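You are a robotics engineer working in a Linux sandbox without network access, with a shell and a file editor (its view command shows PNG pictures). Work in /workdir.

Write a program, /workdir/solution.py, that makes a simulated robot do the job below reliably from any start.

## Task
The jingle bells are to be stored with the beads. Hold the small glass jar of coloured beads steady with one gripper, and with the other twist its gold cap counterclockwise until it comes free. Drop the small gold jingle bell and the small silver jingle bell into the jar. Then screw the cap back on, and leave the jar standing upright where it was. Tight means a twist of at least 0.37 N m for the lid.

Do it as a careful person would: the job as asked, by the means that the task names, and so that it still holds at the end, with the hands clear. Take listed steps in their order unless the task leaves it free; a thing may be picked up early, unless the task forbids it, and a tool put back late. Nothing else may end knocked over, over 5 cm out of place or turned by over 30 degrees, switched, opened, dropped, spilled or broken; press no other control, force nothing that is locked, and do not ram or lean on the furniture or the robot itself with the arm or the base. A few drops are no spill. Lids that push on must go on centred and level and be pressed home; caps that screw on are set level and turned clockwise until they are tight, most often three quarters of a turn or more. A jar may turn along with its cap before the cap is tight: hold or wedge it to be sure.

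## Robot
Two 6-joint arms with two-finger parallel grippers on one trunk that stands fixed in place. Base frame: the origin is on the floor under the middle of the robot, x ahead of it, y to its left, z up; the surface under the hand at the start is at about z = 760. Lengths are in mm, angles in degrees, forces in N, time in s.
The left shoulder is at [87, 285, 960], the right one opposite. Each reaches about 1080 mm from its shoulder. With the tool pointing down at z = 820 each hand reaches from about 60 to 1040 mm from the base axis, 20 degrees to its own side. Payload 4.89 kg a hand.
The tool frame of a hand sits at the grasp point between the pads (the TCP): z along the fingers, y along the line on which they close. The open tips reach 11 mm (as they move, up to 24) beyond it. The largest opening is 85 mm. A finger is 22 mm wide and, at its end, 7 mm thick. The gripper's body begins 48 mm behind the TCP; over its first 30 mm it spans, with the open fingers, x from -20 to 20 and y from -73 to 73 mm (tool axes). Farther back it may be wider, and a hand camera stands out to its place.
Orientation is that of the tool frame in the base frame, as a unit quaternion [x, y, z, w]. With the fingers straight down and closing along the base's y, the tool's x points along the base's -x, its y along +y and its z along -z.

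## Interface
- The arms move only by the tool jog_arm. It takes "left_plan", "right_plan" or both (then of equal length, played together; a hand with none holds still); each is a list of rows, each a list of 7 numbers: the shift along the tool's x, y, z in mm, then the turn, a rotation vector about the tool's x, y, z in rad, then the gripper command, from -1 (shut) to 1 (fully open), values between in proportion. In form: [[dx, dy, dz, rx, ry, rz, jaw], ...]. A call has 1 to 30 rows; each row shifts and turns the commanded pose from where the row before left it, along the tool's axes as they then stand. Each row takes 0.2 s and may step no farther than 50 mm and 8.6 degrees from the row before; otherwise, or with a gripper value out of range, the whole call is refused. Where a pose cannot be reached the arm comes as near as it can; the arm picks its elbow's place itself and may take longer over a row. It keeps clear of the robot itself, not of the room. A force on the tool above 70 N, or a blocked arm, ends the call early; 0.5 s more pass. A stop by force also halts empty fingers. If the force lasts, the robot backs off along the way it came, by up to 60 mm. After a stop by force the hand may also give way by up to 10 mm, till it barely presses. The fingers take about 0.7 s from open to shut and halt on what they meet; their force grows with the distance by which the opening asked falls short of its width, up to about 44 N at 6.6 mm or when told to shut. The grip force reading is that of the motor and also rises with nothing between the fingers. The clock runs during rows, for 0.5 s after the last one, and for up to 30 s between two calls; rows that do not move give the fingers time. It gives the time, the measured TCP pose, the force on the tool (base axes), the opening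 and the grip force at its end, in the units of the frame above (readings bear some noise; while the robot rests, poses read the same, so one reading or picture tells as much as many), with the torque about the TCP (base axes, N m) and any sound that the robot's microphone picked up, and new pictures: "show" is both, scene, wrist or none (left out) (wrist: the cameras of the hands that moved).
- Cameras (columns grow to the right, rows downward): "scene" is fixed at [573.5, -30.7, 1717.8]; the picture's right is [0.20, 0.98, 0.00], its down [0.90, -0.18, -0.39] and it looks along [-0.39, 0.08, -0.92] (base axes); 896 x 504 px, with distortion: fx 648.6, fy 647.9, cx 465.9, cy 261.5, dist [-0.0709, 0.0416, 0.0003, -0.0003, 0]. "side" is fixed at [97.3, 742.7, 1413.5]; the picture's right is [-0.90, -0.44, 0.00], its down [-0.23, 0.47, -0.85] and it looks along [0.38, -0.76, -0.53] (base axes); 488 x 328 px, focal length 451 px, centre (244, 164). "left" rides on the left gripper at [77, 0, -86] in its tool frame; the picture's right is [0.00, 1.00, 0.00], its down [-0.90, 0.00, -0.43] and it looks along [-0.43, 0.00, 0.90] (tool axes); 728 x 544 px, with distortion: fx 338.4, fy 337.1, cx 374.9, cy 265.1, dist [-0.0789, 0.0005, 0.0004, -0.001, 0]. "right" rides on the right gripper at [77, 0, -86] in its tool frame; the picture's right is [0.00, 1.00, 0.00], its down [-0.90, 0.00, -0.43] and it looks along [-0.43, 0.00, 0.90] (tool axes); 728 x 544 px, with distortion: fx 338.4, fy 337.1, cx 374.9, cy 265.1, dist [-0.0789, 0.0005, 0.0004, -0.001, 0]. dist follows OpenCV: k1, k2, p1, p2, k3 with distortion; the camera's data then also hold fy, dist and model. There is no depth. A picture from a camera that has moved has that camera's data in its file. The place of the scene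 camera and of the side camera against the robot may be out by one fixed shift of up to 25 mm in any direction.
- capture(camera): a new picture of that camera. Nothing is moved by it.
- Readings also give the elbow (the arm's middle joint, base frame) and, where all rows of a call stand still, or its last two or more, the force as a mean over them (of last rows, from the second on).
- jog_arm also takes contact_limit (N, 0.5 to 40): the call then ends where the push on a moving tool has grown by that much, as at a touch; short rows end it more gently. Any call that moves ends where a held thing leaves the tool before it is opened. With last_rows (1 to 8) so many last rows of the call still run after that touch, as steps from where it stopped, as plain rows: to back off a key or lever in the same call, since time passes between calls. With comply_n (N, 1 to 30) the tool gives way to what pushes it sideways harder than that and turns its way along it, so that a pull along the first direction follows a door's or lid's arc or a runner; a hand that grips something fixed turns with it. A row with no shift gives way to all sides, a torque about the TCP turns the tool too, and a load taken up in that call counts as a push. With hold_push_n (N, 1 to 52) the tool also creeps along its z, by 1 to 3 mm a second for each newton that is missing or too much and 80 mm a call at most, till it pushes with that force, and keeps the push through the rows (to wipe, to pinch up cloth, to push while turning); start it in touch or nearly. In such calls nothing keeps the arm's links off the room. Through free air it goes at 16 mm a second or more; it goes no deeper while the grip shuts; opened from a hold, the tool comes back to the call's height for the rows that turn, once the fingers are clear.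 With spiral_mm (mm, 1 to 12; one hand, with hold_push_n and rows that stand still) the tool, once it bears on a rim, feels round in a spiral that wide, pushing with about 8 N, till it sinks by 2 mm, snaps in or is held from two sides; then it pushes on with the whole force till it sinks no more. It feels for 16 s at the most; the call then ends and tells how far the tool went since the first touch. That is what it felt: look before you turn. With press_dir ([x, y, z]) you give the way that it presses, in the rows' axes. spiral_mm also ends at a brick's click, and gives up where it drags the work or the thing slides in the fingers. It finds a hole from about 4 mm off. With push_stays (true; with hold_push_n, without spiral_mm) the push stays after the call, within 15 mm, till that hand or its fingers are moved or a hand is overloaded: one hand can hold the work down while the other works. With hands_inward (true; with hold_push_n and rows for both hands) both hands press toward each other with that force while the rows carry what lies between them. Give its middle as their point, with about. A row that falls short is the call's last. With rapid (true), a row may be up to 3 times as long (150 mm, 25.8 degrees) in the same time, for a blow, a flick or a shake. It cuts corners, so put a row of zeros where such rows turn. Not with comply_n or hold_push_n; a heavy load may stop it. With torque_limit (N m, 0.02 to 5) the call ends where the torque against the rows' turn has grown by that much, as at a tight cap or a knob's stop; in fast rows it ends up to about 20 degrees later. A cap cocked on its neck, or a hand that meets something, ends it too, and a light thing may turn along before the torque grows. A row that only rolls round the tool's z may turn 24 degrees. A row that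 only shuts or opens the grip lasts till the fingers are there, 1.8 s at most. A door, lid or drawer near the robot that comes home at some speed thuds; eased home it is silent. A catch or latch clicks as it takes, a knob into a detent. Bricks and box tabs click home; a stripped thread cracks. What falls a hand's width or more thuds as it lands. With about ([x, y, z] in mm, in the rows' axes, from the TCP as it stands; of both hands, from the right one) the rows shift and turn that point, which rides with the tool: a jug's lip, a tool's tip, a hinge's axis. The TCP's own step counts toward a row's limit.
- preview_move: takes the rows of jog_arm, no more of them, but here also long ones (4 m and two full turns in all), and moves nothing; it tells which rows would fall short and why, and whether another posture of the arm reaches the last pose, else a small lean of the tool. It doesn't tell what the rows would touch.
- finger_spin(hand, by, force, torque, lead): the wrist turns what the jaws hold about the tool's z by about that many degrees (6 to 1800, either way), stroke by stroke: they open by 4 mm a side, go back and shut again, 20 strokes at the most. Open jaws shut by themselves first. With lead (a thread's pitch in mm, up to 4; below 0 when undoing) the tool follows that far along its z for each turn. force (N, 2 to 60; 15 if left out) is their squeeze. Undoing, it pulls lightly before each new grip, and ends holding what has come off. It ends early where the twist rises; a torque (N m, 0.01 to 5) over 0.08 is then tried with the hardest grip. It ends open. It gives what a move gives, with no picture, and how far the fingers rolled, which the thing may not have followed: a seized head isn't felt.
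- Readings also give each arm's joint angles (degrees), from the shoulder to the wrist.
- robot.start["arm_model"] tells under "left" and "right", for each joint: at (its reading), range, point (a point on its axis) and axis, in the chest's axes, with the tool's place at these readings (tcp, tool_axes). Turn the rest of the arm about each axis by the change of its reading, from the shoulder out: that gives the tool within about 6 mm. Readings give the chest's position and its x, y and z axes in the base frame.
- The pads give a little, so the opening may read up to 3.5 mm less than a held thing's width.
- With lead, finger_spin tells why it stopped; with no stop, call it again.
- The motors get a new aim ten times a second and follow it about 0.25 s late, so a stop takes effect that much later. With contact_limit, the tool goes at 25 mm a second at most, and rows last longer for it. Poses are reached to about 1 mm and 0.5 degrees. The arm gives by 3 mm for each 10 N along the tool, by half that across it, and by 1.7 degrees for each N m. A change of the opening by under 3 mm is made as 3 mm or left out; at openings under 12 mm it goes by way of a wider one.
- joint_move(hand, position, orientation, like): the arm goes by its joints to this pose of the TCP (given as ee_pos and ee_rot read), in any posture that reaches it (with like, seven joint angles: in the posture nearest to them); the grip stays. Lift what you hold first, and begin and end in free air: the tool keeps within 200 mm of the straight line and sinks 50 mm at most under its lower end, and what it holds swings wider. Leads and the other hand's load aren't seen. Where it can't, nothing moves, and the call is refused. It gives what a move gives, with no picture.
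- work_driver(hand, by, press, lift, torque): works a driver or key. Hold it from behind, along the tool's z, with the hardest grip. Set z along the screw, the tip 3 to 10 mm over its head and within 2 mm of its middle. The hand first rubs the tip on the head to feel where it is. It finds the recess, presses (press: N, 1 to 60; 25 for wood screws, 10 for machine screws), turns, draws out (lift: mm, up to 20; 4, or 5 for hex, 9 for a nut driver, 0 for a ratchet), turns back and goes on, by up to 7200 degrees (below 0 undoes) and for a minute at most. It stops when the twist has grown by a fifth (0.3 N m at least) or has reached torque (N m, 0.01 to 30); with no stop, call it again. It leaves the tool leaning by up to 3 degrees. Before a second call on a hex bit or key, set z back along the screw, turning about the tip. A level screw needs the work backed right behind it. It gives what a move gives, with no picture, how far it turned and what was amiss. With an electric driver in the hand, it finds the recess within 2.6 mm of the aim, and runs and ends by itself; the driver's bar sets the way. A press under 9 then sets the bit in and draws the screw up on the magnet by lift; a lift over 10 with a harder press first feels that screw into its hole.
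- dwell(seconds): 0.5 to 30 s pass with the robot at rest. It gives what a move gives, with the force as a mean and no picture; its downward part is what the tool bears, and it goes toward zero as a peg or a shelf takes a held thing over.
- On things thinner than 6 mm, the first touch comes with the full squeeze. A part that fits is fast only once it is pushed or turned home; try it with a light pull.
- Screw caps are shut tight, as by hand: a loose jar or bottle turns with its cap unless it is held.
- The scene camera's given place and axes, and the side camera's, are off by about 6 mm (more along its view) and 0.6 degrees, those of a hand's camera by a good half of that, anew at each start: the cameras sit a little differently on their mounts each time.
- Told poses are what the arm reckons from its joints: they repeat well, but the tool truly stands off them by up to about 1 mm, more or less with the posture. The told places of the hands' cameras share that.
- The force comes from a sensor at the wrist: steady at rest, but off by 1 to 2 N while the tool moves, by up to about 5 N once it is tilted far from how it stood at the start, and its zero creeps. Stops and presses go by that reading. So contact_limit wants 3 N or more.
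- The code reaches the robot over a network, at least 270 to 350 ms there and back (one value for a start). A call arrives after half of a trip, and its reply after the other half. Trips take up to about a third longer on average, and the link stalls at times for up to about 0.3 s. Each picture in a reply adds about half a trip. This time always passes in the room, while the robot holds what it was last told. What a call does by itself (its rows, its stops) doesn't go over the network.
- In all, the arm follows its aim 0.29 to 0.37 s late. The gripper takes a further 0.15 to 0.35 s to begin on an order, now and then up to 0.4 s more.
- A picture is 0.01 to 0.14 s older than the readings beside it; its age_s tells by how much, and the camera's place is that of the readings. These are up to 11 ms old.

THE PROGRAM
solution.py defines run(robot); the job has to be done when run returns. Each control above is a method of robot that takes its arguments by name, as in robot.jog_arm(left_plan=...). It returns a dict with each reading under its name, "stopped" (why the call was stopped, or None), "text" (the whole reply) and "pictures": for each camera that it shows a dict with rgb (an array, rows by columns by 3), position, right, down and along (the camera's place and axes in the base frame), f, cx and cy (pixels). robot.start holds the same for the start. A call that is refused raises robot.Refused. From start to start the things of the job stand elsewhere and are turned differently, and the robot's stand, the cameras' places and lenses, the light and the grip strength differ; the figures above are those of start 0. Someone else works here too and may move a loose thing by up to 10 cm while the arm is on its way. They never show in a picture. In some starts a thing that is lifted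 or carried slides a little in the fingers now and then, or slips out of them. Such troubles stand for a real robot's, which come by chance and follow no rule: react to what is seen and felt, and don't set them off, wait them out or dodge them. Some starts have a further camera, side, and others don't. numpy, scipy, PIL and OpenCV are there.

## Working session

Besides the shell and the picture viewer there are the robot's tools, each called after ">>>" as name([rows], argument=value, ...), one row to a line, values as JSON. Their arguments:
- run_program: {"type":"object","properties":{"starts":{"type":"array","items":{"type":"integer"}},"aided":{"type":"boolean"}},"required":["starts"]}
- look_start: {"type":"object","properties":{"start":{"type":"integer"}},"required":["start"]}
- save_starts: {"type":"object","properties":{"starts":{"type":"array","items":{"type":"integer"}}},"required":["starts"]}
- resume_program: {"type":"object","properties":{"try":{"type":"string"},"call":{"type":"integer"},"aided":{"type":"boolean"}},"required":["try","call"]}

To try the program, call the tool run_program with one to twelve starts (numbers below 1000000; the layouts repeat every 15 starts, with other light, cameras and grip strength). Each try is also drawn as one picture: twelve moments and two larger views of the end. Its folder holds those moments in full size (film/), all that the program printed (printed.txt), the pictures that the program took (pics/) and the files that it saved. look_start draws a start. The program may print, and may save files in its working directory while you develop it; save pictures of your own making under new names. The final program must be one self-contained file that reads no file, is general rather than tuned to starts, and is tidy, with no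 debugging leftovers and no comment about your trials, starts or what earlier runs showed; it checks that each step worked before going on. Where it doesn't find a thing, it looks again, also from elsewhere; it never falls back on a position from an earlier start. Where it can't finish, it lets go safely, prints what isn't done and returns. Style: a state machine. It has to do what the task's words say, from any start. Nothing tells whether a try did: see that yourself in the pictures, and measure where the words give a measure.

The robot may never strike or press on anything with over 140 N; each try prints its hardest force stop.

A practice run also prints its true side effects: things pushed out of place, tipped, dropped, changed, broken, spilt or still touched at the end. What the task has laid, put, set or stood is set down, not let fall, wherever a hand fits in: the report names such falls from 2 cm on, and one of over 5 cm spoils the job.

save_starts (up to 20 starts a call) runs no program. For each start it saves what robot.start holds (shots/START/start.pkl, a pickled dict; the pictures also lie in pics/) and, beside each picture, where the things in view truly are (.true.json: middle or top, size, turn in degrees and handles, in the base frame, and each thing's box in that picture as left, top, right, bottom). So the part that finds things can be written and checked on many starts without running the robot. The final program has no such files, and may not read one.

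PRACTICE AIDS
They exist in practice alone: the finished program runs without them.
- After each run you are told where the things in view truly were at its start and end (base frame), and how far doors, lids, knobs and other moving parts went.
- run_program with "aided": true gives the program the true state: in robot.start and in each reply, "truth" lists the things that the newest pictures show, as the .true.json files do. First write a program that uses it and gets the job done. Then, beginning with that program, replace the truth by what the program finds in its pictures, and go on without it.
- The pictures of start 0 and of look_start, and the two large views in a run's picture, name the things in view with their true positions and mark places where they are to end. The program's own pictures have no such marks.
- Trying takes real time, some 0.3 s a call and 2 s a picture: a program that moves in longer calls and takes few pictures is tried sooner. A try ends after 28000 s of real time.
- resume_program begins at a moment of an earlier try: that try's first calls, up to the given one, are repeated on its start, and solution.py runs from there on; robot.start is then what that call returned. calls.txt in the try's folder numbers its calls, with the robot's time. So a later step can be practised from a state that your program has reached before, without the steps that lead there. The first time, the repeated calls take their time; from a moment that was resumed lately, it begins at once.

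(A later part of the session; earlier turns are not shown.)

>>> run_program(starts=[1,2,3,4,5,6,7,8,9,10,11,12], aided=true)

```text
start 1: the program crashed; ended at 238 s after 135 calls; force stops 1, the hardest at 76 N; side effects: gold bell2 on the floor; silver bell2 on the floor; bead jar was pushed out of place; bead jar is still touched; picture: runs/008_start1/film.png
truly, at the start (base frame, mm): bead jar middle [397.0, 154.0, 804.0], turned -45.0 degrees; jingle bell middle [369.0, -10.0, 770.0], turned -97.0 degrees; jingle bell middle [340.0, 54.0, 770.0], turned -64.0 degrees; lid middle [397.0, 154.0, 844.0], turned -45.0 degrees; pipe cleaner middle [603.0, 228.0, 763.0]; pipe cleaner middle [632.0, 227.0, 763.0]; yarn ball middle [629.0, 629.0, 806.0], turned 110.0 degrees; ornament stand middle [572.0, -230.0, 864.0], turned 90.0 degrees; bead bowl middle [667.0, -50.0, 783.0], turned 90.0 degrees; coiling dowel middle [685.0, 180.0, 765.0], turned 94.0 degrees; yarn end middle [687.0, 602.0, 776.0]
truly, at the end (base frame, mm): bead jar middle [412.0, 184.0, 810.0], turned -49.0 degrees; jingle bell middle [216.0, -568.0, 6.0], turned 43.0 degrees; jingle bell middle [-144.0, -463.0, 6.0], turned 113.0 degrees; lid middle [425.0, 202.0, 843.0], turned -14.0 degrees; pipe cleaner middle [603.0, 228.0, 763.0]; pipe cleaner middle [632.0, 227.0, 763.0]; coiling dowel middle [685.0, 180.0, 765.0], turned 94.0 degrees; wooden base middle [770.0, 140.0, 765.0], turned 90.0 degrees; ornament stand middle [572.0, -230.0, 864.0], turned 90.0 degrees
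ow the measured one
== screw
 #129 228s r n18 [400.2, 169.4, 847.6] yaw 188.1 F [-11.9, 6.5, 0.0] Tz 0.48 gap 67.2 3.8 stops so far: 1, the hardest at 76 N
   MOVED bead jar 0 [411.0, 175.0, 810.0] -> [415.0, 174.0, 810.0] tilt 33
   MOVED lid 0 [424.0, 193.0, 844.0] -> [429.0, 192.0, 843.0] tilt 33
 #130 230s r n1 [400.0, 170.3, 848.2] yaw 188.4 F [-12.7, 8.0, 2.3] Tz 0.47 gap 63.1 5.7 stops so far: 1, the hardest at 76 N
 #131 232s r n6 [410.8, 162.0, 846.7] yaw 276.8 F [1.0, -3.9, 0.3] Tz -0.12 gap 62.4 0.1 stops so far: 1, the hardest at 76 N
   MOVED bead jar 0 [415.0, 174.0, 810.0] -> [411.0, 176.0, 810.0] tilt 33
   MOVED lid 0 [428.0, 191.0, 843.0] -> [424.0, 195.0, 844.0] tilt 33
 #132 234s r n1 [414.5, 157.2, 860.5] yaw 276.7 F [-5.1, -7.3, 13.7] Tz 0.07 gap 0.0 49.6 stops so far: 1, the hardest at 76 N stopped in row 1 (right hand): the held thing left the tool; the commanded pose is now the measured one
   MOVED bead jar 0 [411.0, 176.0, 810.0] -> [412.0, 183.0, 810.0] tilt 34
   MOVED lid 0 [424.0, 195.0, 844.0] -> [425.0, 202.0, 843.0] tilt 34
 #133 235s r n18 [414.7, 157.2, 860.9] yaw 268.9 F [0.3, -0.9, 1.2] Tz -0.01 gap 0.0 44.8 stops so far: 1, the hardest at 76 N stopped in row 4 (right hand): the held thing left the tool; the commanded pose is now the measured one
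 #134 237s r n1 [414.6, 157.2, 861.0] yaw 268.9 F [-0.1, -0.1, 0.4] Tz 0.0 gap 61.6 0.0 stops so far: 1, the hardest at 76 N
Traceback (most recent call last):
  File "solution.py", line 484, in run
    W.move(make_pose(xy, CAP_TOP + CAP_GRIP, az + STROKE), turn=15); W.grip(SHUT)
    ~~~~~~^^^^^^^^^^^^^^^^^^^^^^^^^^^^^^^^^^^^^^^^^^^^^^^^^^^^^^^^^
  File "solution.py", line 235, in move
    return self.link.jog({self: rows}, **options)
           ~~~~~~~~~~~~~^^^^^^^^^^^^^^^^^^^^^^^^^
  File "solution.py", line 169, in jog
    self.reading = self.robot.jog_arm(**chunk, **options)
                   ~~~~~~~~~~~~~~~~~~^^^^^^^^^^^^^^^^^^^^
  File "solution.py", line 531, in call
    r = getattr(s.r, name)(**k); s.n += 1
Refused: row 1 steps farther than a row can; nothing moved

start 2: the program ran to its end; ended at 231 s after 130 calls; force stops 0; side effects: none; picture: runs/008_start2/film.png
truly, at the start (base frame, mm): bead jar middle [307.0, 48.0, 804.0], turned -154.0 degrees; jingle bell middle [367.0, -218.0, 770.0], turned -112.0 degrees; jingle bell middle [323.0, -33.0, 770.0], turned 11.0 degrees; rubber stamp middle [770.0, -330.0, 799.0], turned 158.0 degrees; sponge middle [600.0, -450.0, 776.0]; star ornament middle [586.0, -345.0, 762.0], turned 110.0 degrees; pipe cleaner middle [653.0, 278.0, 763.0]; pipe cleaner middle [682.0, 277.0, 763.0]; ink pad middle [770.0, -450.0, 768.0], turned 90.0 degrees; coiling dowel middle [735.0, 230.0, 765.0], turned 94.0 degrees; bead bowl middle [694.0, 0.0, 783.0], turned 90.0 degrees; wooden base middle [820.0, 190.0, 765.0], turned 90.0 degrees; ornament stand middle [622.0, -180.0, 864.0], turned 90.0 degrees; gift box lid middle [770.0, -180.0, 769.0], turned 93.0 degrees; mini pom-pom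 middle [827.0, 44.0, 771.0], turned 152.0 degrees; mini pom-pom middle [816.0, 30.0, 771.0], turned 126.0 degrees
truly, at the end (base frame, mm): bead jar middle [308.0, 48.0, 804.0], turned -154.0 degrees; jingle bell middle [300.0, 54.0, 792.0], turned -97.0 degrees; jingle bell middle [316.0, 56.0, 795.0], turned 24.0 degrees; sponge middle [600.0, -450.0, 776.0]; star ornament middle [586.0, -345.0, 762.0], turned 110.0 degrees; pipe cleaner middle [653.0, 278.0, 763.0]; lid middle [308.0, 48.0, 844.0], turned -63.0 degrees; ornament stand middle [622.0, -180.0, 864.0], turned 90.0 degrees; pipe cleaner middle [682.0, 277.0, 763.0]
long as 
   MOVED lid 0 [307.0, 48.0, 859.0] -> [307.0, 48.0, 847.0] tilt 0
== screw
 #104 176s r n18 [306.7, 48.1, 862.5] yaw 187.7 F [-1.1, 0.1, 2.5] Tz 0.02 gap 50.6 43.7 
 #105 178s r n1 [306.6, 48.0, 861.6] yaw 187.6 F [-0.8, 0.3, -0.2] Tz 0.0 gap 62.4 0.1 
 #106 180s r n6 [307.4, 47.1, 861.8] yaw 277.9 F [-0.6, 0.1, -0.2] Tz 0.0 gap 62.4 0.0 
 #107 182s r n1 [307.3, 47.1, 862.0] yaw 277.7 F [-0.3, 0.3, -0.2] Tz -0.01 gap 50.6 43.3 
 #108 187s r n18 [307.0, 47.6, 861.1] yaw 187.7 F [-5.0, 2.6, 5.1] Tz 0.06 gap 50.6 43.2 
 #109 189s r n1 [306.6, 47.7, 861.1] yaw 187.7 F [-1.4, 0.4, 0.2] Tz 0.0 gap 62.4 0.0 
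 #110 191s r n6 [307.7, 46.9, 859.4] yaw 277.4 F [-0.7, 0.1, 0.0] Tz 0.0 gap 62.4 0.0 
 #111 193s r n1 [307.8, 47.1, 859.6] yaw 277.3 F [-3.2, 0.1, 0.9] Tz 0.0 gap 50.6 43.2 
 #112 197s r n18 [307.0, 47.4, 858.6] yaw 204.0 F [-0.9, -0.6, 0.5] Tz -0.37 gap 50.6 42.4 stopped in row 16 (right hand): the torque grew by the amount asked; the commanded pose is now the measured one
 #113 199s r n1 [307.1, 47.5, 858.6] yaw 204.4 F [-0.3, -0.7, 0.5] Tz 0.02 gap 62.4 0.1 
 #114 200s r n5 [306.9, 47.4, 859.6] yaw 278.0 F [-0.6, 0.2, 0.1] Tz -0.01 gap 62.4 0.1 
 #115 203s r n1 [307.7, 47.4, 860.1] yaw 277.7 F [0.6, 0.2, 0.0] Tz 0.0 gap 50.6 43.8 
 #116 204s r n3 [307.6, 47.4, 860.1] yaw 275.5 F [1.1, -0.6, 0.1] Tz 0.41 gap 50.6 43.7 
 #117 206s r n3 [307.7, 47.4, 860.0] yaw 272.4 F [0.2, -0.2, -0.6] Tz 0.49 gap 50.6 42.9 
 #118 208s r n3 [307.5, 47.4, 860.0] yaw 269.7 F [0.2, -0.1, 0.4] Tz 0.56 gap 50.6 43.3 
 #119 209s r n3 [307.6, 47.4, 860.0] yaw 266.9 F [0.6, -0.8, -0.7] Tz 0.63 gap 50.6 43.4 
 #120 211s r n3 [307.4, 47.4, 859.9] yaw 264.0 F [0.3, -0.4, 0.1] Tz 0.68 gap 50.6 43.5 
 #121 212s r n3 [307.5, 47.4, 859.9] yaw 260.9 F [0.1, -0.4, 0.5] Tz 0.69 gap 50.6 43.4 
 #122 214s r n1 [307.4, 47.5, 859.9] yaw 259.7 F [-0.6, -0.5, -0.3] Tz -0.02 gap 66.6 0.0 
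 #123 215s r n2 [307.1, 47.3, 911.5] yaw 259.7 F [-0.8, 0.0, -0.8] Tz -0.01 gap 66.6 0.1 
== closed
travel right [ 400. -400. 1080.  180.   90.] z 1080.0 room 24.6 need 15
 #126 221s r n20 [400.5, -400.3, 1080.2] yaw 180.1 F [-0.8, 0.3, 0.0] Tz 0.01 gap 66.6 0.0 
 #127 223s l n1 [310.1, 50.9, 799.6] yaw 232.2 F [-2.0, 0.2, -0.3] Tz 0.16 gap 85.1 0.0 
 #128 225s l n6 [373.2, 131.7, 837.8] yaw 232.2 F [-2.0, 0.1, -0.3] Tz 0.16 gap 85.1 0.1 
== end
travel left [ 400.  400. 1080.  180.   90.] z 1080.0 room 75.4 need 15
 #130 230s l n20 [402.8, 397.8, 1081.2] yaw 179.7 F [0.3, -0.3, 0.2] Tz 0.0 gap 85.1 0.0

start 3: the program crashed; ended at 38 s after 26 calls; force stops 0; side effects: bead jar is still touched; picture: runs/008_start3/film.png
truly, at the start (base frame, mm): bead jar middle [314.0, 204.0, 804.0], turned -111.0 degrees; jingle bell middle [389.0, 92.0, 770.0], turned 56.0 degrees; jingle bell middle [295.0, -191.0, 770.0], turned -71.0 degrees; bead bowl middle [659.0, -50.0, 783.0], turned 90.0 degrees; ornament stand middle [622.0, -230.0, 864.0], turned 90.0 degrees; yarn ball middle [679.0, 629.0, 806.0], turned 110.0 degrees; mini pom-pom middle [808.0, -35.0, 771.0], turned 105.0 degrees; gift box lid middle [770.0, -230.0, 769.0], turned 93.0 degrees; mini pom-pom middle [816.0, -20.0, 771.0], turned 126.0 degrees; yarn end middle [737.0, 602.0, 776.0]; mini pom-pom middle [826.0, -39.0, 771.0], turned 110.0 degrees; mini pom-pom middle [827.0, -6.0, 771.0], turned 152.0 degrees; mini pom-pom middle [833.0, -22.0, 771.0], turned 94.0 degrees; lid middle [314.0, 204.0, 844.0], turned -111.0 degrees; pom-pom tray middle [840.0, -45.0, 771.0], turned 90.0 degrees; mini pom-pom middle [847.0, -62.0, 771.0], turned 127.0 degrees
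truly, at the end (base frame, mm): bead jar middle [313.0, 204.0, 804.0], turned -111.0 degrees; jingle bell middle [389.0, 92.0, 770.0], turned 56.0 degrees; jingle bell middle [295.0, -191.0, 770.0], turned -71.0 degrees; lid middle [313.0, 204.0, 844.0], turned -111.0 degrees; pipe cleaner middle [653.0, 228.0, 763.0]; pipe cleaner middle [682.0, 227.0, 763.0]; coiling dowel middle [735.0, 180.0, 765.0], turned 94.0 degrees; bead bowl middle [659.0, -50.0, 783.0], turned 90.0 degrees
 124
left 247.5 env 52 turn 60 [ 38. 142.] [-23.  23. 142. 102.  48.  19.] 124
left 255.0 env 52 turn 62 [ 40. 142.] [-27.  22. 147. 107.  45.  21.] 123
left 262.5 env 52 turn 63 [ 42. 142.] [-31.  21. 152. 113.  42.  23.] 122
right 165.0 env 41 turn 63 [10. -2.] [39. 57. 69. 67. 40. 25.] 101
right 157.5 env 39 turn 63 [-4. 19.] [38. 53. 77. 77. 35. 31.] 102
right 150.0 env 28 turn 63 [-29.  27.] [37. 50. 85. 88. 30. 39.] 102
PLAN left 232.5
== hold
travel right [ 400. -400. 1080.  180.   90.] z 1080.0 room 125.6 need 15
 #13 17s r n10 [400.0, -400.1, 1079.4] yaw 180.1 F [-0.6, 0.2, -0.2] Tz -0.01 gap 85.3 0.0 
travel left [379. 289. 930. 232.  20.] z 1080.0 room 106.6 need 15
 #14 21s l n18 [379.0, 288.7, 929.8] yaw 232.3 F [-1.2, 0.9, 0.7] Tz 0.17 gap 85.3 0.1 
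 #16 24s l n3 [378.9, 289.2, 837.7] yaw 232.3 F [-1.0, 0.8, 0.8] Tz 0.15 gap 85.3 0.0 
 #18 26s l n3 [348.0, 247.9, 818.5] yaw 232.3 F [-1.3, 1.0, 0.6] Tz 0.19 gap 85.3 0.1 
 #20 28s l n5 [316.1, 207.6, 799.5] yaw 232.1 F [-1.2, 1.2, 0.6] Tz 0.2 gap 85.3 0.1 
 #22 31s l n1 [316.1, 207.7, 799.6] yaw 232.4 F [-1.6, 1.1, 0.6] Tz 0.2 gap 57.5 44.5 
== held
== cap_hover
travel right [313. 204. 911. 278.  90.] z 1080.0 room 8.9 need 7.9
 #24 37s r n24 [314.9, 190.0, 1079.9] yaw 275.4 F [-0.3, 0.5, 0.1] Tz 0.01 gap 66.4 0.1 right hand out of reach, approached as far as the arm can: row 19 (row 19: the arm would meet the other arm; short by 14.0 mm and 2.0 degrees)
Traceback (most recent call last):
  File "solution.py", line 384, in run
    W.move(make_pose(jar, CAP_TOP + LOOK, az - STROKE), turn=15); W.look()
    ~~~~~~^^^^^^^^^^^^^^^^^^^^^^^^^^^^^^^^^^^^^^^^^^^^^^^^^^^^^^
  File "solution.py", line 235, in move
    return self.link.jog({self: rows}, **options)
           ~~~~~~~~~~~~~^^^^^^^^^^^^^^^^^^^^^^^^^
  File "solution.py", line 169, in jog
    self.reading = self.robot.jog_arm(**chunk, **options)
                   ~~~~~~~~~~~~~~~~~~^^^^^^^^^^^^^^^^^^^^
  File "solution.py", line 531, in call
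    r = getattr(s.r, name)(**k); s.n += 1
Refused: row 1 steps farther than a row can; nothing moved

start 4: the program ran to its end; ended at 243 s after 130 calls; force stops 0; side effects: none; picture: runs/008_start4/film.png
truly, at the start (base frame, mm): bead jar middle [397.0, 225.0, 804.0], turned -76.0 degrees; jingle bell middle [297.0, -220.0, 770.0], turned 47.0 degrees; jingle bell middle [344.0, -139.0, 770.0], turned 157.0 degrees; bead bowl middle [550.0, -91.0, 783.0], turned 90.0 degrees; ornament stand middle [572.0, -230.0, 864.0], turned 90.0 degrees; yarn ball middle [629.0, 629.0, 806.0], turned 110.0 degrees; gift box lid middle [720.0, -230.0, 769.0], turned 93.0 degrees; mini pom-pom middle [758.0, -35.0, 771.0], turned 105.0 degrees; yarn end middle [687.0, 602.0, 776.0]; mini pom-pom middle [766.0, -20.0, 771.0], turned 126.0 degrees; mini pom-pom middle [776.0, -39.0, 771.0], turned 110.0 degrees; mini pom-pom middle [783.0, -22.0, 771.0], turned 94.0 degrees; mini pom-pom middle [777.0, -6.0, 771.0], turned 152.0 degrees; mini pom-pom middle [797.0, -62.0, 771.0], turned 127.0 degrees; lid middle [397.0, 225.0, 844.0], turned -76.0 degrees; pom-pom tray middle [790.0, -45.0, 771.0], turned 90.0 degrees
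truly, at the end (base frame, mm): bead jar middle [398.0, 225.0, 804.0], turned -78.0 degrees; jingle bell middle [389.0, 216.0, 791.0], turned 141.0 degrees; jingle bell middle [410.0, 217.0, 795.0], turned -120.0 degrees; lid middle [398.0, 225.0, 844.0], turned 13.0 degrees; star ornament middle [536.0, -395.0, 762.0], turned 110.0 degrees; sponge middle [550.0, -500.0, 776.0]; ornament stand middle [572.0, -230.0, 864.0], turned 90.0 degrees; pipe cleaner middle [603.0, 228.0, 763.0]; pipe cleaner middle [632.0, 227.0, 763.0]; rubber stamp middle [720.0, -380.0, 799.0], turned 158.0 degrees
truly, parts that move: brown first winding arch turns from 0 (shut) to 120 (open) degrees: 0 at the start, 0 to 0 on the way, 0 at the end

   MOVED lid 0 [397.0, 225.0, 857.0] -> [397.0, 225.0, 847.0] tilt 0
== screw
 #104 186s r n19 [396.5, 225.2, 863.2] yaw 187.8 F [-2.9, 1.6, 5.0] Tz 0.05 gap 50.4 47.6 
 #105 188s r n1 [396.2, 225.2, 863.2] yaw 187.8 F [-0.3, 0.7, 0.4] Tz -0.01 gap 62.1 0.0 
 #106 190s r n6 [396.7, 224.8, 860.9] yaw 277.1 F [0.4, 0.4, 0.6] Tz 0.0 gap 62.1 0.0 
 #107 192s r n1 [396.4, 224.9, 861.1] yaw 277.1 F [-1.0, 0.9, 0.3] Tz 0.0 gap 50.4 47.1 
 #108 197s r n18 [395.9, 225.4, 860.0] yaw 187.3 F [-3.3, 0.6, 6.5] Tz 0.02 gap 50.4 48.1 
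 #109 199s r n1 [395.7, 225.5, 860.0] yaw 187.3 F [0.1, 0.4, 0.2] Tz -0.01 gap 62.3 0.0 
 #110 201s r n7 [397.8, 224.7, 858.0] yaw 277.4 F [-0.6, 0.6, 0.0] Tz 0.0 gap 62.3 0.0 
 #111 204s r n1 [396.9, 224.7, 858.2] yaw 277.2 F [-3.0, 0.9, 1.9] Tz 0.01 gap 50.4 47.1 
 #112 208s r n18 [396.5, 225.0, 857.4] yaw 203.3 F [-0.2, 0.4, 0.4] Tz -0.39 gap 50.4 47.6 stopped in row 16 (right hand): the torque grew by the amount asked; the commanded pose is now the measured one
 #113 210s r n1 [396.5, 225.0, 857.4] yaw 203.8 F [0.9, 0.5, 0.0] Tz 0.0 gap 62.1 0.0 
 #114 212s r n5 [396.1, 225.0, 859.8] yaw 277.8 F [0.9, 0.1, -0.4] Tz 0.0 gap 62.1 0.1 
 #115 214s r n1 [396.6, 225.3, 860.2] yaw 277.5 F [1.5, -1.0, 0.6] Tz 0.0 gap 50.4 47.7 
 #116 216s r n3 [396.4, 225.1, 860.2] yaw 275.4 F [1.8, 0.2, -0.6] Tz 0.43 gap 50.4 47.5 
 #117 217s r n3 [396.5, 225.1, 860.2] yaw 272.8 F [2.2, -0.2, 1.2] Tz 0.4 gap 50.4 48.0 
 #118 219s r n3 [396.3, 225.2, 860.1] yaw 269.7 F [0.8, -0.4, 1.0] Tz 0.53 gap 50.4 48.1 
 #119 220s r n3 [396.4, 225.2, 860.1] yaw 266.9 F [0.8, 0.5, -0.1] Tz 0.66 gap 50.4 47.3 
 #120 222s r n3 [396.4, 225.2, 860.1] yaw 264.0 F [0.8, 0.7, -0.6] Tz 0.68 gap 50.4 47.7 
 #121 224s r n3 [396.5, 225.2, 860.0] yaw 260.8 F [0.4, 0.4, -0.1] Tz 0.7 gap 50.4 47.4 
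 #122 225s r n1 [396.5, 225.2, 860.0] yaw 259.8 F [1.0, 0.2, -0.2] Tz 0.0 gap 66.5 0.1 
 #123 227s r n2 [396.5, 225.6, 911.2] yaw 259.8 F [-0.6, 0.7, -1.0] Tz -0.01 gap 66.5 0.0 
== closed
travel right [ 400. -400. 1080.  180.   90.] z 1080.0 room 15.1 need 15
 #126 234s r n24 [400.3, -400.0, 1079.7] yaw 180.0 F [-0.7, 1.0, -0.1] Tz 0.0 gap 66.5 0.0 
 #127 236s l n1 [399.3, 227.4, 799.1] yaw 232.1 F [0.3, -1.4, 0.2] Tz -0.14 gap 85.1 0.1 
 #128 238s l n6 [462.9, 309.0, 837.0] yaw 232.1 F [0.0, -1.4, 0.1] Tz -0.1 gap 85.1 0.0 
== end
travel left [ 400.  400. 1080.  180.   90.] z 1080.0 room 75.4 need 15
 #130 243s l n20 [400.9, 400.2, 1079.4] yaw 179.9 F [0.6, 0.1, -0.1] Tz 0.01 gap 85.1 0.0

start 5: the program ran to its end; ended at 244 s after 135 calls; force stops 0; side effects: none; picture: runs/008_start5/film.png
truly, at the start (base frame, mm): bead jar middle [257.0, 137.0, 804.0], turned 177.0 degrees; jingle bell middle [311.0, 9.0, 770.0], turned -29.0 degrees; jingle bell middle [352.0, -145.0, 770.0], turned -142.0 degrees; bead bowl middle [502.0, 0.0, 783.0], turned 90.0 degrees; ornament stand middle [572.0, -180.0, 864.0], turned 90.0 degrees; gift box lid middle [720.0, -180.0, 769.0], turned 93.0 degrees; mini pom-pom middle [758.0, 16.0, 771.0], turned 105.0 degrees; pipe cleaner middle [603.0, 278.0, 763.0]; mini pom-pom middle [766.0, 31.0, 771.0], turned 126.0 degrees; mini pom-pom middle [776.0, 11.0, 771.0], turned 110.0 degrees; pipe cleaner middle [632.0, 278.0, 763.0]; mini pom-pom middle [783.0, 29.0, 771.0], turned 94.0 degrees; mini pom-pom middle [797.0, -11.0, 771.0], turned 127.0 degrees; mini pom-pom middle [777.0, 44.0, 771.0], turned 152.0 degrees; pom-pom tray middle [790.0, 5.0, 771.0], turned 90.0 degrees; mini pom-pom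 middle [796.0, 16.0, 771.0], turned 133.0 degrees
truly, at the end (base frame, mm): bead jar middle [261.0, 136.0, 804.0], turned 177.0 degrees; jingle bell middle [257.0, 147.0, 790.0], turned -10.0 degrees; jingle bell middle [247.0, 127.0, 795.0], turned -117.0 degrees; sponge middle [550.0, -450.0, 776.0]; star ornament middle [536.0, -345.0, 762.0], turned 110.0 degrees; lid middle [261.0, 136.0, 844.0], turned -91.0 degrees; pipe cleaner middle [603.0, 278.0, 763.0]; pipe cleaner middle [632.0, 278.0, 763.0]; ornament stand middle [572.0, -180.0, 864.0], turned 90.0 degrees; rubber stamp middle [720.0, -330.0, 799.0], turned 158.0 degrees
bead jar 0 [258.0, 136.0, 804.0] -> [260.0, 137.0, 804.0] tilt 0
   MOVED jingle bell 0 [253.0, 147.0, 790.0] -> [256.0, 147.0, 790.0] tilt 115
   MOVED jingle bell 1 [244.0, 127.0, 795.0] -> [246.0, 128.0, 795.0] tilt 98
   MOVED lid 0 [258.0, 136.0, 845.0] -> [260.0, 137.0, 845.0] tilt 0
 #118 212s r n19 [257.9, 134.0, 852.7] yaw 203.9 F [0.1, 0.4, 0.4] Tz -0.41 gap 50.0 55.4 stopped in row 17 (right hand): the torque grew by the amount asked; the commanded pose is now the measured one
   MOVED jingle bell 1 [246.0, 128.0, 795.0] -> [248.0, 127.0, 795.0] tilt 97
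   MOVED lid 0 [260.0, 137.0, 845.0] -> [262.0, 136.0, 844.0] tilt 1
 #119 213s r n1 [258.0, 133.9, 852.7] yaw 204.1 F [0.1, 0.1, 0.2] Tz 0.0 gap 62.4 0.1 
 #120 215s r n5 [257.8, 135.0, 859.9] yaw 277.8 F [-0.7, 0.1, -0.2] Tz 0.0 gap 62.4 0.1 
 #121 218s r n1 [259.6, 135.4, 861.4] yaw 277.5 F [3.9, -0.1, 1.8] Tz -0.03 gap 50.5 54.5 
   MOVED jingle bell 0 [257.0, 147.0, 790.0] -> [255.0, 146.0, 790.0] tilt 114
   MOVED lid 0 [262.0, 136.0, 844.0] -> [260.0, 135.0, 844.0] tilt 1
 #122 219s r n3 [259.4, 135.5, 861.4] yaw 275.7 F [4.3, 0.6, 1.4] Tz 0.41 gap 50.5 55.0 
 #123 221s r n3 [259.3, 135.5, 861.4] yaw 272.8 F [4.7, 0.2, 1.2] Tz 0.51 gap 50.5 55.1 
 #124 222s r n3 [259.1, 135.6, 861.4] yaw 269.8 F [4.8, 0.0, 1.2] Tz 0.54 gap 50.5 54.4 
 #125 224s r n3 [259.1, 135.4, 861.1] yaw 267.1 F [4.5, 0.0, 1.4] Tz 0.64 gap 50.5 54.9 
 #126 226s r n3 [259.1, 135.5, 861.1] yaw 264.0 F [2.5, -0.5, 1.5] Tz 0.69 gap 50.5 54.7 
 #127 227s r n1 [257.6, 134.9, 860.2] yaw 262.8 F [0.0, -0.1, -0.2] Tz 0.0 gap 65.9 0.1 
   MOVED bead jar 0 [259.0, 136.0, 804.0] -> [261.0, 136.0, 804.0] tilt 1
   MOVED jingle bell 0 [255.0, 147.0, 790.0] -> [257.0, 147.0, 790.0] tilt 115
   MOVED jingle bell 1 [245.0, 127.0, 795.0] -> [248.0, 127.0, 795.0] tilt 96
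   MOVED lid 0 [259.0, 136.0, 844.0] -> [262.0, 136.0, 844.0] tilt 1
 #128 228s r n2 [257.5, 134.9, 911.3] yaw 262.7 F [0.1, 0.2, -0.5] Tz 0.0 gap 65.9 0.0 
== closed
travel right [ 400. -400. 1080.  180.   90.] z 1080.0 room 24.3 need 15
 #131 235s r n22 [402.0, -399.0, 1079.6] yaw 180.3 F [-0.2, 0.1, -0.1] Tz 0.0 gap 65.9 0.0 
 #132 236s l n1 [263.3, 139.0, 799.5] yaw 231.8 F [-1.8, 2.8, 4.5] Tz 0.37 gap 85.3 0.1 
 #133 239s l n6 [326.9, 220.3, 837.4] yaw 232.0 F [-1.8, 2.7, 4.3] Tz 0.35 gap 85.3 0.0 
== end
travel left [ 400.  400. 1080.  180.   90.] z 1080.0 room 76.4 need 15
 #135 244s l n20 [399.5, 400.5, 1080.3] yaw 180.2 F [-0.4, 0.0, 0.2] Tz -0.01 gap 85.3 0.2

start 6: the program ran to its end; ended at 245 s after 130 calls; force stops 0; side effects: none; picture: runs/008_start6/film.png
truly, at the start (base frame, mm): bead jar middle [283.0, 97.0, 804.0], turned -104.0 degrees; jingle bell middle [322.0, -87.0, 770.0], turned 0.0 degrees; jingle bell middle [441.0, -29.0, 770.0], turned 132.0 degrees; pipe cleaner middle [632.0, 377.0, 763.0]; pipe cleaner middle [603.0, 378.0, 763.0]; coiling dowel middle [685.0, 330.0, 765.0], turned 94.0 degrees; star ornament middle [536.0, -245.0, 762.0], turned 110.0 degrees; ornament stand middle [572.0, -80.0, 864.0], turned 90.0 degrees; wooden base middle [770.0, 290.0, 765.0], turned 90.0 degrees; sponge middle [550.0, -350.0, 776.0]; rubber stamp middle [720.0, -230.0, 799.0], turned 158.0 degrees; gift box lid middle [720.0, -80.0, 769.0], turned 93.0 degrees
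truly, at the end (base frame, mm): bead jar middle [285.0, 97.0, 804.0], turned -105.0 degrees; jingle bell middle [274.0, 95.0, 792.0], turned 63.0 degrees; jingle bell middle [302.0, 92.0, 798.0], turned -147.0 degrees; sponge middle [550.0, -350.0, 776.0]; pipe cleaner middle [603.0, 378.0, 763.0]; star ornament middle [536.0, -245.0, 762.0], turned 110.0 degrees; pipe cleaner middle [632.0, 377.0, 763.0]; lid middle [285.0, 97.0, 844.0], turned -12.0 degrees; coiling dowel middle [685.0, 330.0, 765.0], turned 94.0 degrees
 the row's line, as far along as 
   MOVED lid 0 [283.0, 97.0, 856.0] -> [283.0, 97.0, 847.0] tilt 0
== screw
 #105 190s r n19 [282.4, 96.9, 864.4] yaw 187.7 F [-1.3, -0.8, 3.8] Tz 0.09 gap 50.5 51.6 
 #106 192s r n1 [282.4, 97.0, 863.3] yaw 187.6 F [0.8, -0.5, 0.8] Tz 0.02 gap 62.0 0.0 
 #107 194s r n6 [283.2, 95.5, 864.4] yaw 277.4 F [0.0, -0.5, 0.9] Tz 0.04 gap 62.0 0.0 
 #108 196s r n1 [283.2, 95.2, 864.5] yaw 277.4 F [0.3, -0.8, 0.8] Tz 0.04 gap 50.8 50.9 
 #109 201s r n18 [282.4, 96.4, 863.6] yaw 187.7 F [-3.8, 2.3, 5.2] Tz 0.07 gap 50.8 51.0 
 #110 203s r n1 [281.9, 96.6, 863.6] yaw 187.6 F [-0.1, 0.2, 0.5] Tz 0.01 gap 62.4 0.2 
 #111 206s r n6 [284.6, 94.7, 861.6] yaw 277.5 F [0.2, 0.1, 0.7] Tz 0.01 gap 62.4 0.1 
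 #112 208s r n1 [284.6, 94.9, 861.8] yaw 277.5 F [-2.5, -0.5, 1.3] Tz 0.03 gap 50.5 50.5 
 #113 212s r n18 [283.3, 95.7, 861.2] yaw 203.5 F [-0.2, 0.1, 0.6] Tz -0.37 gap 50.5 50.7 stopped in row 16 (right hand): the torque grew by the amount asked; the commanded pose is now the measured one
   MOVED jingle bell 1 [301.0, 92.0, 798.0] -> [303.0, 92.0, 798.0] tilt 59
 #114 214s r n1 [283.3, 95.7, 861.2] yaw 204.1 F [-0.1, 0.2, 0.6] Tz 0.03 gap 62.0 0.0 
 #115 216s r n5 [283.7, 96.1, 860.6] yaw 277.5 F [0.7, 0.3, 0.6] Tz 0.03 gap 62.0 0.1 
 #116 218s r n1 [284.0, 96.0, 861.2] yaw 277.4 F [3.6, 0.6, 3.3] Tz 0.02 gap 50.5 50.9 
 #117 220s r n3 [284.0, 96.3, 861.2] yaw 275.3 F [4.1, 0.4, 2.6] Tz 0.44 gap 50.5 51.1 
 #118 221s r n3 [284.1, 96.2, 861.2] yaw 272.6 F [3.6, 0.8, 2.3] Tz 0.51 gap 50.5 51.4 
 #119 223s r n3 [283.9, 96.3, 861.1] yaw 269.5 F [3.3, 0.0, 3.1] Tz 0.6 gap 50.5 50.8 
 #120 225s r n3 [284.1, 96.2, 861.1] yaw 266.6 F [3.1, 0.4, 2.7] Tz 0.68 gap 50.5 51.1 
 #121 226s r n3 [283.8, 96.3, 861.1] yaw 263.8 F [3.6, 0.3, 2.6] Tz 0.69 gap 50.5 51.2 
 #122 228s r n1 [283.8, 95.8, 859.7] yaw 262.5 F [0.0, -0.4, 0.8] Tz 0.02 gap 66.0 0.1 
 #123 229s r n2 [283.4, 95.4, 911.0] yaw 262.5 F [-0.1, 0.0, 0.2] Tz 0.01 gap 66.0 0.1 
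== closed
travel right [ 400. -400. 1080.  180.   90.] z 1080.0 room 23.3 need 15
 #126 236s r n21 [399.4, -400.3, 1079.6] yaw 179.9 F [-0.1, 0.3, 0.5] Tz 0.02 gap 66.0 0.0 
 #127 237s l n1 [287.4, 100.0, 799.9] yaw 232.2 F [-2.0, 0.4, -3.9] Tz 0.2 gap 85.1 0.1 
 #128 240s l n6 [350.7, 181.4, 837.3] yaw 232.3 F [-2.0, 0.8, -4.1] Tz 0.23 gap 85.1 0.0 
== end
travel left [ 400.  400. 1080.  180.   90.] z 1080.0 room 74.6 need 15
 #130 245s l n20 [405.3, 397.7, 1081.6] yaw 179.8 F [-0.2, 0.5, -0.8] Tz 0.03 gap 85.1 0.1

start 7: the program ran to its end; ended at 274 s after 142 calls; force stops 0; side effects: none; picture: runs/008_start7/film.png
truly, at the start (base frame, mm): bead jar middle [411.0, 141.0, 804.0], turned 95.0 degrees; jingle bell middle [441.0, -73.0, 770.0], turned 101.0 degrees; jingle bell middle [246.0, -248.0, 770.0], turned -92.0 degrees; pipe cleaner middle [603.0, 228.0, 763.0]; pipe cleaner middle [632.0, 227.0, 763.0]; lid middle [411.0, 141.0, 844.0], turned 95.0 degrees; coiling dowel middle [685.0, 180.0, 765.0], turned 94.0 degrees; ornament stand middle [572.0, -230.0, 864.0], turned 90.0 degrees; bead bowl middle [599.0, -50.0, 783.0], turned 90.0 degrees; wooden base middle [770.0, 140.0, 765.0], turned 90.0 degrees; gift box lid middle [720.0, -230.0, 769.0], turned 93.0 degrees; yarn ball middle [629.0, 629.0, 806.0], turned 110.0 degrees; brown first winding arch middle [892.0, 300.0, 769.0], turned to 0.0 degrees (shut 0.0, open 120.0); yarn end middle [687.0, 602.0, 776.0]
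truly, at the end (base frame, mm): bead jar middle [401.0, 138.0, 804.0], turned 94.0 degrees; jingle bell middle [509.0, 126.0, 767.0], turned 161.0 degrees; jingle bell middle [398.0, 137.0, 862.0], turned 98.0 degrees; star ornament middle [536.0, -395.0, 762.0], turned 110.0 degrees; lid middle [401.0, 138.0, 844.0], turned 116.0 degrees; sponge middle [550.0, -500.0, 776.0]; ornament stand middle [572.0, -230.0, 864.0], turned 90.0 degrees; pipe cleaner middle [603.0, 227.0, 763.0]; pipe cleaner middle [632.0, 227.0, 763.0]; rubber stamp middle [720.0, -380.0, 799.0], turned 158.0 degrees
truly, parts that move: brown first winding arch turns from 0 (shut) to 120 (open) degrees: 0 at the start, 0 to 0 on the way, 0 at the end
> [404.0, 137.0, 864.0] tilt 1
 #118 222s r n1 [400.2, 136.4, 859.1] yaw 187.5 F [-1.4, 1.8, 0.5] Tz 0.01 gap 62.0 0.1 
 #119 224s r n7 [399.8, 136.7, 860.4] yaw 277.5 F [-1.1, 1.7, 0.6] Tz -0.01 gap 62.0 0.1 
 #120 227s r n1 [400.2, 136.8, 860.7] yaw 277.5 F [-0.2, 1.5, 0.4] Tz -0.03 gap 50.8 51.2 
 #121 231s r n18 [400.3, 137.0, 859.6] yaw 187.6 F [-1.1, 1.7, 3.5] Tz 0.04 gap 50.8 51.6 
   MOVED jingle bell 1 [404.0, 137.0, 864.0] -> [400.0, 134.0, 863.0] tilt 0
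 #122 233s r n1 [400.4, 136.9, 858.5] yaw 187.6 F [-0.8, 1.6, 1.0] Tz 0.0 gap 62.4 0.1 
 #123 235s r n6 [400.5, 136.5, 859.0] yaw 277.9 F [-0.7, 1.4, 0.9] Tz 0.0 gap 62.4 0.1 
 #124 237s r n1 [400.5, 136.9, 859.5] yaw 277.7 F [-0.6, 1.6, 0.9] Tz 0.0 gap 50.4 51.2 
 #125 242s r n18 [400.3, 137.1, 858.8] yaw 203.2 F [-0.3, 2.0, 1.6] Tz -0.35 gap 50.4 51.1 stopped in row 16 (right hand): the torque grew by the amount asked; the commanded pose is now the measured one
   MOVED jingle bell 1 [400.0, 133.0, 863.0] -> [397.0, 137.0, 862.0] tilt 1
   MOVED lid 0 [400.0, 137.0, 845.0] -> [401.0, 138.0, 844.0] tilt 1
 #126 243s r n1 [400.3, 137.1, 858.8] yaw 204.0 F [-0.2, 2.1, 1.1] Tz -0.01 gap 62.0 0.0 
 #127 245s r n5 [400.2, 136.8, 859.7] yaw 277.7 F [-0.7, 2.1, 0.3] Tz -0.03 gap 62.0 0.1 
 #128 247s r n1 [400.5, 136.7, 860.0] yaw 277.5 F [-0.6, 1.5, -0.1] Tz -0.03 gap 50.4 51.9 
 #129 249s r n3 [400.4, 136.7, 860.0] yaw 275.1 F [-0.5, 1.4, 0.5] Tz 0.43 gap 50.4 51.0 
 #130 250s r n3 [400.3, 136.8, 860.0] yaw 272.4 F [-0.6, 1.7, 0.9] Tz 0.52 gap 50.4 51.4 
 #131 252s r n3 [400.3, 136.8, 859.9] yaw 269.7 F [-0.6, 1.1, 0.0] Tz 0.61 gap 50.4 51.1 
 #132 254s r n3 [400.2, 136.8, 859.9] yaw 266.8 F [-1.2, 1.6, 1.0] Tz 0.67 gap 50.4 51.2 
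 #133 255s r n3 [400.2, 136.8, 859.9] yaw 263.8 F [-1.4, 1.5, 0.9] Tz 0.7 gap 50.4 51.7 
 #134 257s r n1 [400.3, 136.9, 859.8] yaw 262.6 F [-1.2, 2.0, 0.3] Tz 0.01 gap 66.0 0.0 
 #135 258s r n2 [400.1, 136.6, 910.7] yaw 262.6 F [-0.5, 2.1, 0.8] Tz -0.02 gap 66.0 0.0 
== closed
travel right [ 400. -400. 1080.  180.   90.] z 1080.0 room 22.6 need 15
 #138 264s r n22 [399.4, -399.9, 1079.2] yaw 180.0 F [-1.6, 2.2, 0.3] Tz 0.0 gap 66.0 0.1 
 #139 266s l n1 [402.9, 140.3, 797.3] yaw 232.0 F [1.0, 2.5, 3.2] Tz 0.07 gap 85.2 0.1 
 #140 268s l n6 [466.8, 221.8, 832.8] yaw 232.0 F [0.3, 2.4, 2.1] Tz 0.13 gap 85.2 0.1 
== end
travel left [ 400.  400. 1080.  180.   90.] z 1080.0 room 75.1 need 15
 #142 274s l n21 [399.9, 400.8, 1079.9] yaw 180.1 F [0.9, 0.3, 0.4] Tz 0.01 gap 85.2 0.1

start 8: the program ran to its end; ended at 259 s after 141 calls; force stops 0; side effects: none; picture: runs/008_start8/film.png
truly, at the start (base frame, mm): bead jar middle [293.0, -21.0, 804.0], turned -95.0 degrees; jingle bell middle [310.0, 34.0, 770.0], turned -179.0 degrees; jingle bell middle [419.0, -70.0, 770.0], turned 123.0 degrees; pipe cleaner middle [653.0, 278.0, 763.0]; ornament stand middle [622.0, -180.0, 864.0], turned 90.0 degrees; pipe cleaner middle [682.0, 277.0, 763.0]; star ornament middle [586.0, -345.0, 762.0], turned 110.0 degrees; coiling dowel middle [735.0, 230.0, 765.0], turned 94.0 degrees; sponge middle [600.0, -450.0, 776.0]; rubber stamp middle [770.0, -330.0, 799.0], turned 158.0 degrees; gift box lid middle [770.0, -180.0, 769.0], turned 93.0 degrees; bead bowl middle [501.0, 0.0, 783.0], turned 90.0 degrees; wooden base middle [820.0, 190.0, 765.0], turned 90.0 degrees; lid middle [293.0, -21.0, 844.0], turned -95.0 degrees; ink pad middle [770.0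, -450.0, 768.0], turned 90.0 degrees
truly, at the end (base frame, mm): bead jar middle [292.0, -21.0, 804.0], turned -96.0 degrees; jingle bell middle [280.0, -26.0, 791.0], turned -179.0 degrees; jingle bell middle [303.0, -34.0, 795.0], turned -85.0 degrees; sponge middle [600.0, -450.0, 776.0]; star ornament middle [586.0, -345.0, 762.0], turned 110.0 degrees; pipe cleaner middle [653.0, 278.0, 763.0]; ornament stand middle [622.0, -180.0, 864.0], turned 90.0 degrees; pipe cleaner middle [682.0, 277.0, 763.0]
 bears again, or is held from two sides; the commanded pose is now the measured one
   MOVED lid 0 [294.0, -20.0, 855.0] -> [293.0, -21.0, 847.0] tilt 0
== screw
 #116 206s r n19 [293.1, -20.7, 862.1] yaw 187.6 F [-0.3, -0.9, 3.6] Tz 0.06 gap 50.7 53.5 
 #117 207s r n1 [292.8, -21.0, 860.8] yaw 187.5 F [-0.5, 0.3, 0.3] Tz 0.01 gap 62.4 0.0 
 #118 210s r n7 [292.3, -19.8, 861.6] yaw 277.5 F [-0.1, 0.3, -0.3] Tz 0.01 gap 62.4 0.0 
 #119 212s r n1 [292.4, -19.7, 861.8] yaw 277.7 F [-0.3, 0.5, -0.3] Tz 0.01 gap 49.9 53.0 
 #120 216s r n18 [293.4, -20.4, 860.9] yaw 187.8 F [1.8, -2.2, 4.9] Tz 0.06 gap 49.9 53.1 
 #121 218s r n1 [293.6, -20.6, 860.9] yaw 187.6 F [-0.5, -0.1, 0.0] Tz 0.0 gap 61.6 0.1 
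 #122 220s r n6 [290.6, -19.6, 859.3] yaw 277.5 F [0.1, 0.4, 0.1] Tz 0.0 gap 61.6 0.0 
 #123 223s r n1 [291.9, -19.3, 860.2] yaw 277.4 F [1.7, 0.2, 2.5] Tz 0.03 gap 50.7 53.1 
 #124 227s r n18 [292.8, -19.9, 859.3] yaw 203.7 F [1.7, 0.9, -0.1] Tz -0.37 gap 50.7 53.4 stopped in row 16 (right hand): the torque grew by the amount asked; the commanded pose is now the measured one
 #125 228s r n1 [292.7, -19.9, 859.3] yaw 204.2 F [0.2, 0.2, -0.1] Tz 0.0 gap 62.4 0.1 
 #126 230s r n5 [292.7, -20.8, 859.9] yaw 277.7 F [0.2, 0.4, 0.1] Tz 0.01 gap 62.4 0.0 
 #127 232s r n1 [292.2, -21.0, 859.3] yaw 277.7 F [-2.9, 0.5, 0.0] Tz -0.01 gap 50.7 53.4 
 #128 234s r n3 [291.8, -20.9, 859.3] yaw 275.3 F [-3.1, -0.6, 0.4] Tz 0.42 gap 50.7 53.8 
 #129 236s r n3 [291.9, -21.0, 859.3] yaw 272.8 F [-2.4, 0.3, 0.5] Tz 0.5 gap 50.7 53.4 
 #130 237s r n3 [291.9, -21.1, 859.2] yaw 269.6 F [-3.6, -0.6, 0.5] Tz 0.58 gap 50.7 53.5 
 #131 239s r n3 [291.9, -20.7, 859.2] yaw 267.1 F [-3.7, -2.2, 1.9] Tz 0.63 gap 50.7 53.7 
 #132 240s r n3 [291.8, -21.1, 859.3] yaw 263.8 F [-3.2, 0.1, 0.7] Tz 0.7 gap 50.7 53.3 
 #133 242s r n1 [292.8, -20.1, 859.2] yaw 262.8 F [-0.2, 0.3, 0.6] Tz 0.01 gap 66.3 0.1 
 #134 244s r n2 [292.9, -20.3, 910.8] yaw 262.8 F [0.1, -0.1, -0.2] Tz 0.0 gap 66.3 0.0 
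== closed
travel right [ 400. -400. 1080.  180.   90.] z 1080.0 room 21.8 need 15
 #137 249s r n18 [400.4, -399.6, 1080.1] yaw 180.2 F [-0.5, 0.6, 0.1] Tz 0.0 gap 66.3 0.0 
 #138 251s l n1 [293.8, -18.0, 799.6] yaw 231.9 F [1.0, 0.8, -1.0] Tz -0.1 gap 85.3 0.1 
 #139 253s l n6 [356.9, 63.6, 837.2] yaw 231.8 F [0.6, 0.7, -1.3] Tz -0.09 gap 85.3 0.0 
== end
travel left [ 400.  400. 1080.  180.   90.] z 1080.0 room 63.6 need 15
 #141 258s l n20 [402.1, 399.2, 1079.9] yaw 179.4 F [-0.1, 0.2, 0.1] Tz -0.02 gap 85.3 0.1

start 9: the program crashed; ended at 37 s after 26 calls; force stops 0; side effects: bead jar is still touched; picture: runs/008_start9/film.png
truly, at the start (base frame, mm): bead jar middle [314.0, 204.0, 804.0], turned -146.0 degrees; jingle bell middle [248.0, -39.0, 770.0], turned -156.0 degrees; jingle bell middle [504.0, 57.0, 770.0], turned -161.0 degrees; yarn ball middle [679.0, 679.0, 806.0], turned 110.0 degrees; bead bowl middle [600.0, -33.0, 783.0], turned 90.0 degrees; yarn end middle [737.0, 652.0, 776.0]; lid middle [314.0, 204.0, 844.0], turned -146.0 degrees; ornament stand middle [622.0, -180.0, 864.0], turned 90.0 degrees; pipe cleaner middle [653.0, 278.0, 763.0]; pipe cleaner middle [682.0, 277.0, 763.0]
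truly, at the end (base frame, mm): bead jar middle [315.0, 204.0, 804.0], turned -145.0 degrees; jingle bell middle [248.0, -39.0, 770.0], turned -156.0 degrees; jingle bell middle [504.0, 57.0, 770.0], turned -161.0 degrees; lid middle [315.0, 204.0, 844.0], turned -145.0 degrees; pipe cleaner middle [653.0, 278.0, 763.0]; bead bowl middle [600.0, -33.0, 783.0], turned 90.0 degrees; pipe cleaner middle [682.0, 277.0, 763.0]; coiling dowel middle [735.0, 230.0, 765.0], turned 94.0 degrees
0.0 env 52 turn 56 [142.  43.] [-19.  25. 137.  98.  52.  17.] 124
left 247.5 env 52 turn 60 [142.  43.] [-23.  23. 142. 102.  48.  19.] 124
left 255.0 env 52 turn 62 [142.  43.] [-27.  22. 147. 107.  45.  21.] 123
left 262.5 env 52 turn 63 [142.  43.] [-31.  21. 152. 113.  42.  23.] 122
right 165.0 env 52 turn 63 [ 33. -40.] [39. 57. 69. 67. 40. 25.] 101
right 157.5 env 25 turn 63 [ 21. -65.] [38. 53. 77. 77. 35. 31.] 101
PLAN left 232.5
== hold
travel right [ 400. -400. 1080.  180.   90.] z 1080.0 room 122.0 need 15
 #13 16s r n10 [400.8, -399.7, 1079.7] yaw 180.0 F [-0.1, -0.5, -0.2] Tz -0.01 gap 85.3 0.1 
travel left [379. 289. 930. 232.  20.] z 1080.0 room 106.6 need 15
 #14 21s l n18 [378.9, 287.7, 930.6] yaw 232.4 F [-0.2, 0.8, 0.3] Tz 0.1 gap 85.3 0.1 
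 #16 23s l n3 [378.9, 288.1, 837.1] yaw 232.4 F [-0.4, 1.5, 0.7] Tz 0.19 gap 85.3 0.1 
 #18 25s l n3 [347.4, 247.3, 818.5] yaw 232.4 F [-0.2, 1.8, 0.4] Tz 0.16 gap 85.3 0.1 
 #20 27s l n5 [316.3, 206.2, 799.7] yaw 232.5 F [0.0, 1.7, 0.8] Tz 0.13 gap 85.3 0.0 
 #22 30s l n1 [316.3, 206.2, 799.8] yaw 232.4 F [0.1, 1.5, 0.8] Tz 0.11 gap 58.1 44.3 
== held
== cap_hover
travel right [315. 203. 911. 278.  90.] z 1080.0 room 10.0 need 9.0
 #24 36s r n24 [316.5, 191.0, 1079.9] yaw 275.6 F [-0.2, 0.0, -0.2] Tz -0.01 gap 66.3 0.0 right hand out of reach, approached as far as the arm can: row 19 (row 19: the arm would meet the other arm; short by 13.0 mm and 2.0 degrees)
Traceback (most recent call last):
  File "solution.py", line 384, in run
    W.move(make_pose(jar, CAP_TOP + LOOK, az - STROKE), turn=15); W.look()
    ~~~~~~^^^^^^^^^^^^^^^^^^^^^^^^^^^^^^^^^^^^^^^^^^^^^^^^^^^^^^
  File "solution.py", line 235, in move
    return self.link.jog({self: rows}, **options)
           ~~~~~~~~~~~~~^^^^^^^^^^^^^^^^^^^^^^^^^
  File "solution.py", line 169, in jog
    self.reading = self.robot.jog_arm(**chunk, **options)
                   ~~~~~~~~~~~~~~~~~~^^^^^^^^^^^^^^^^^^^^
  File "solution.py", line 531, in call
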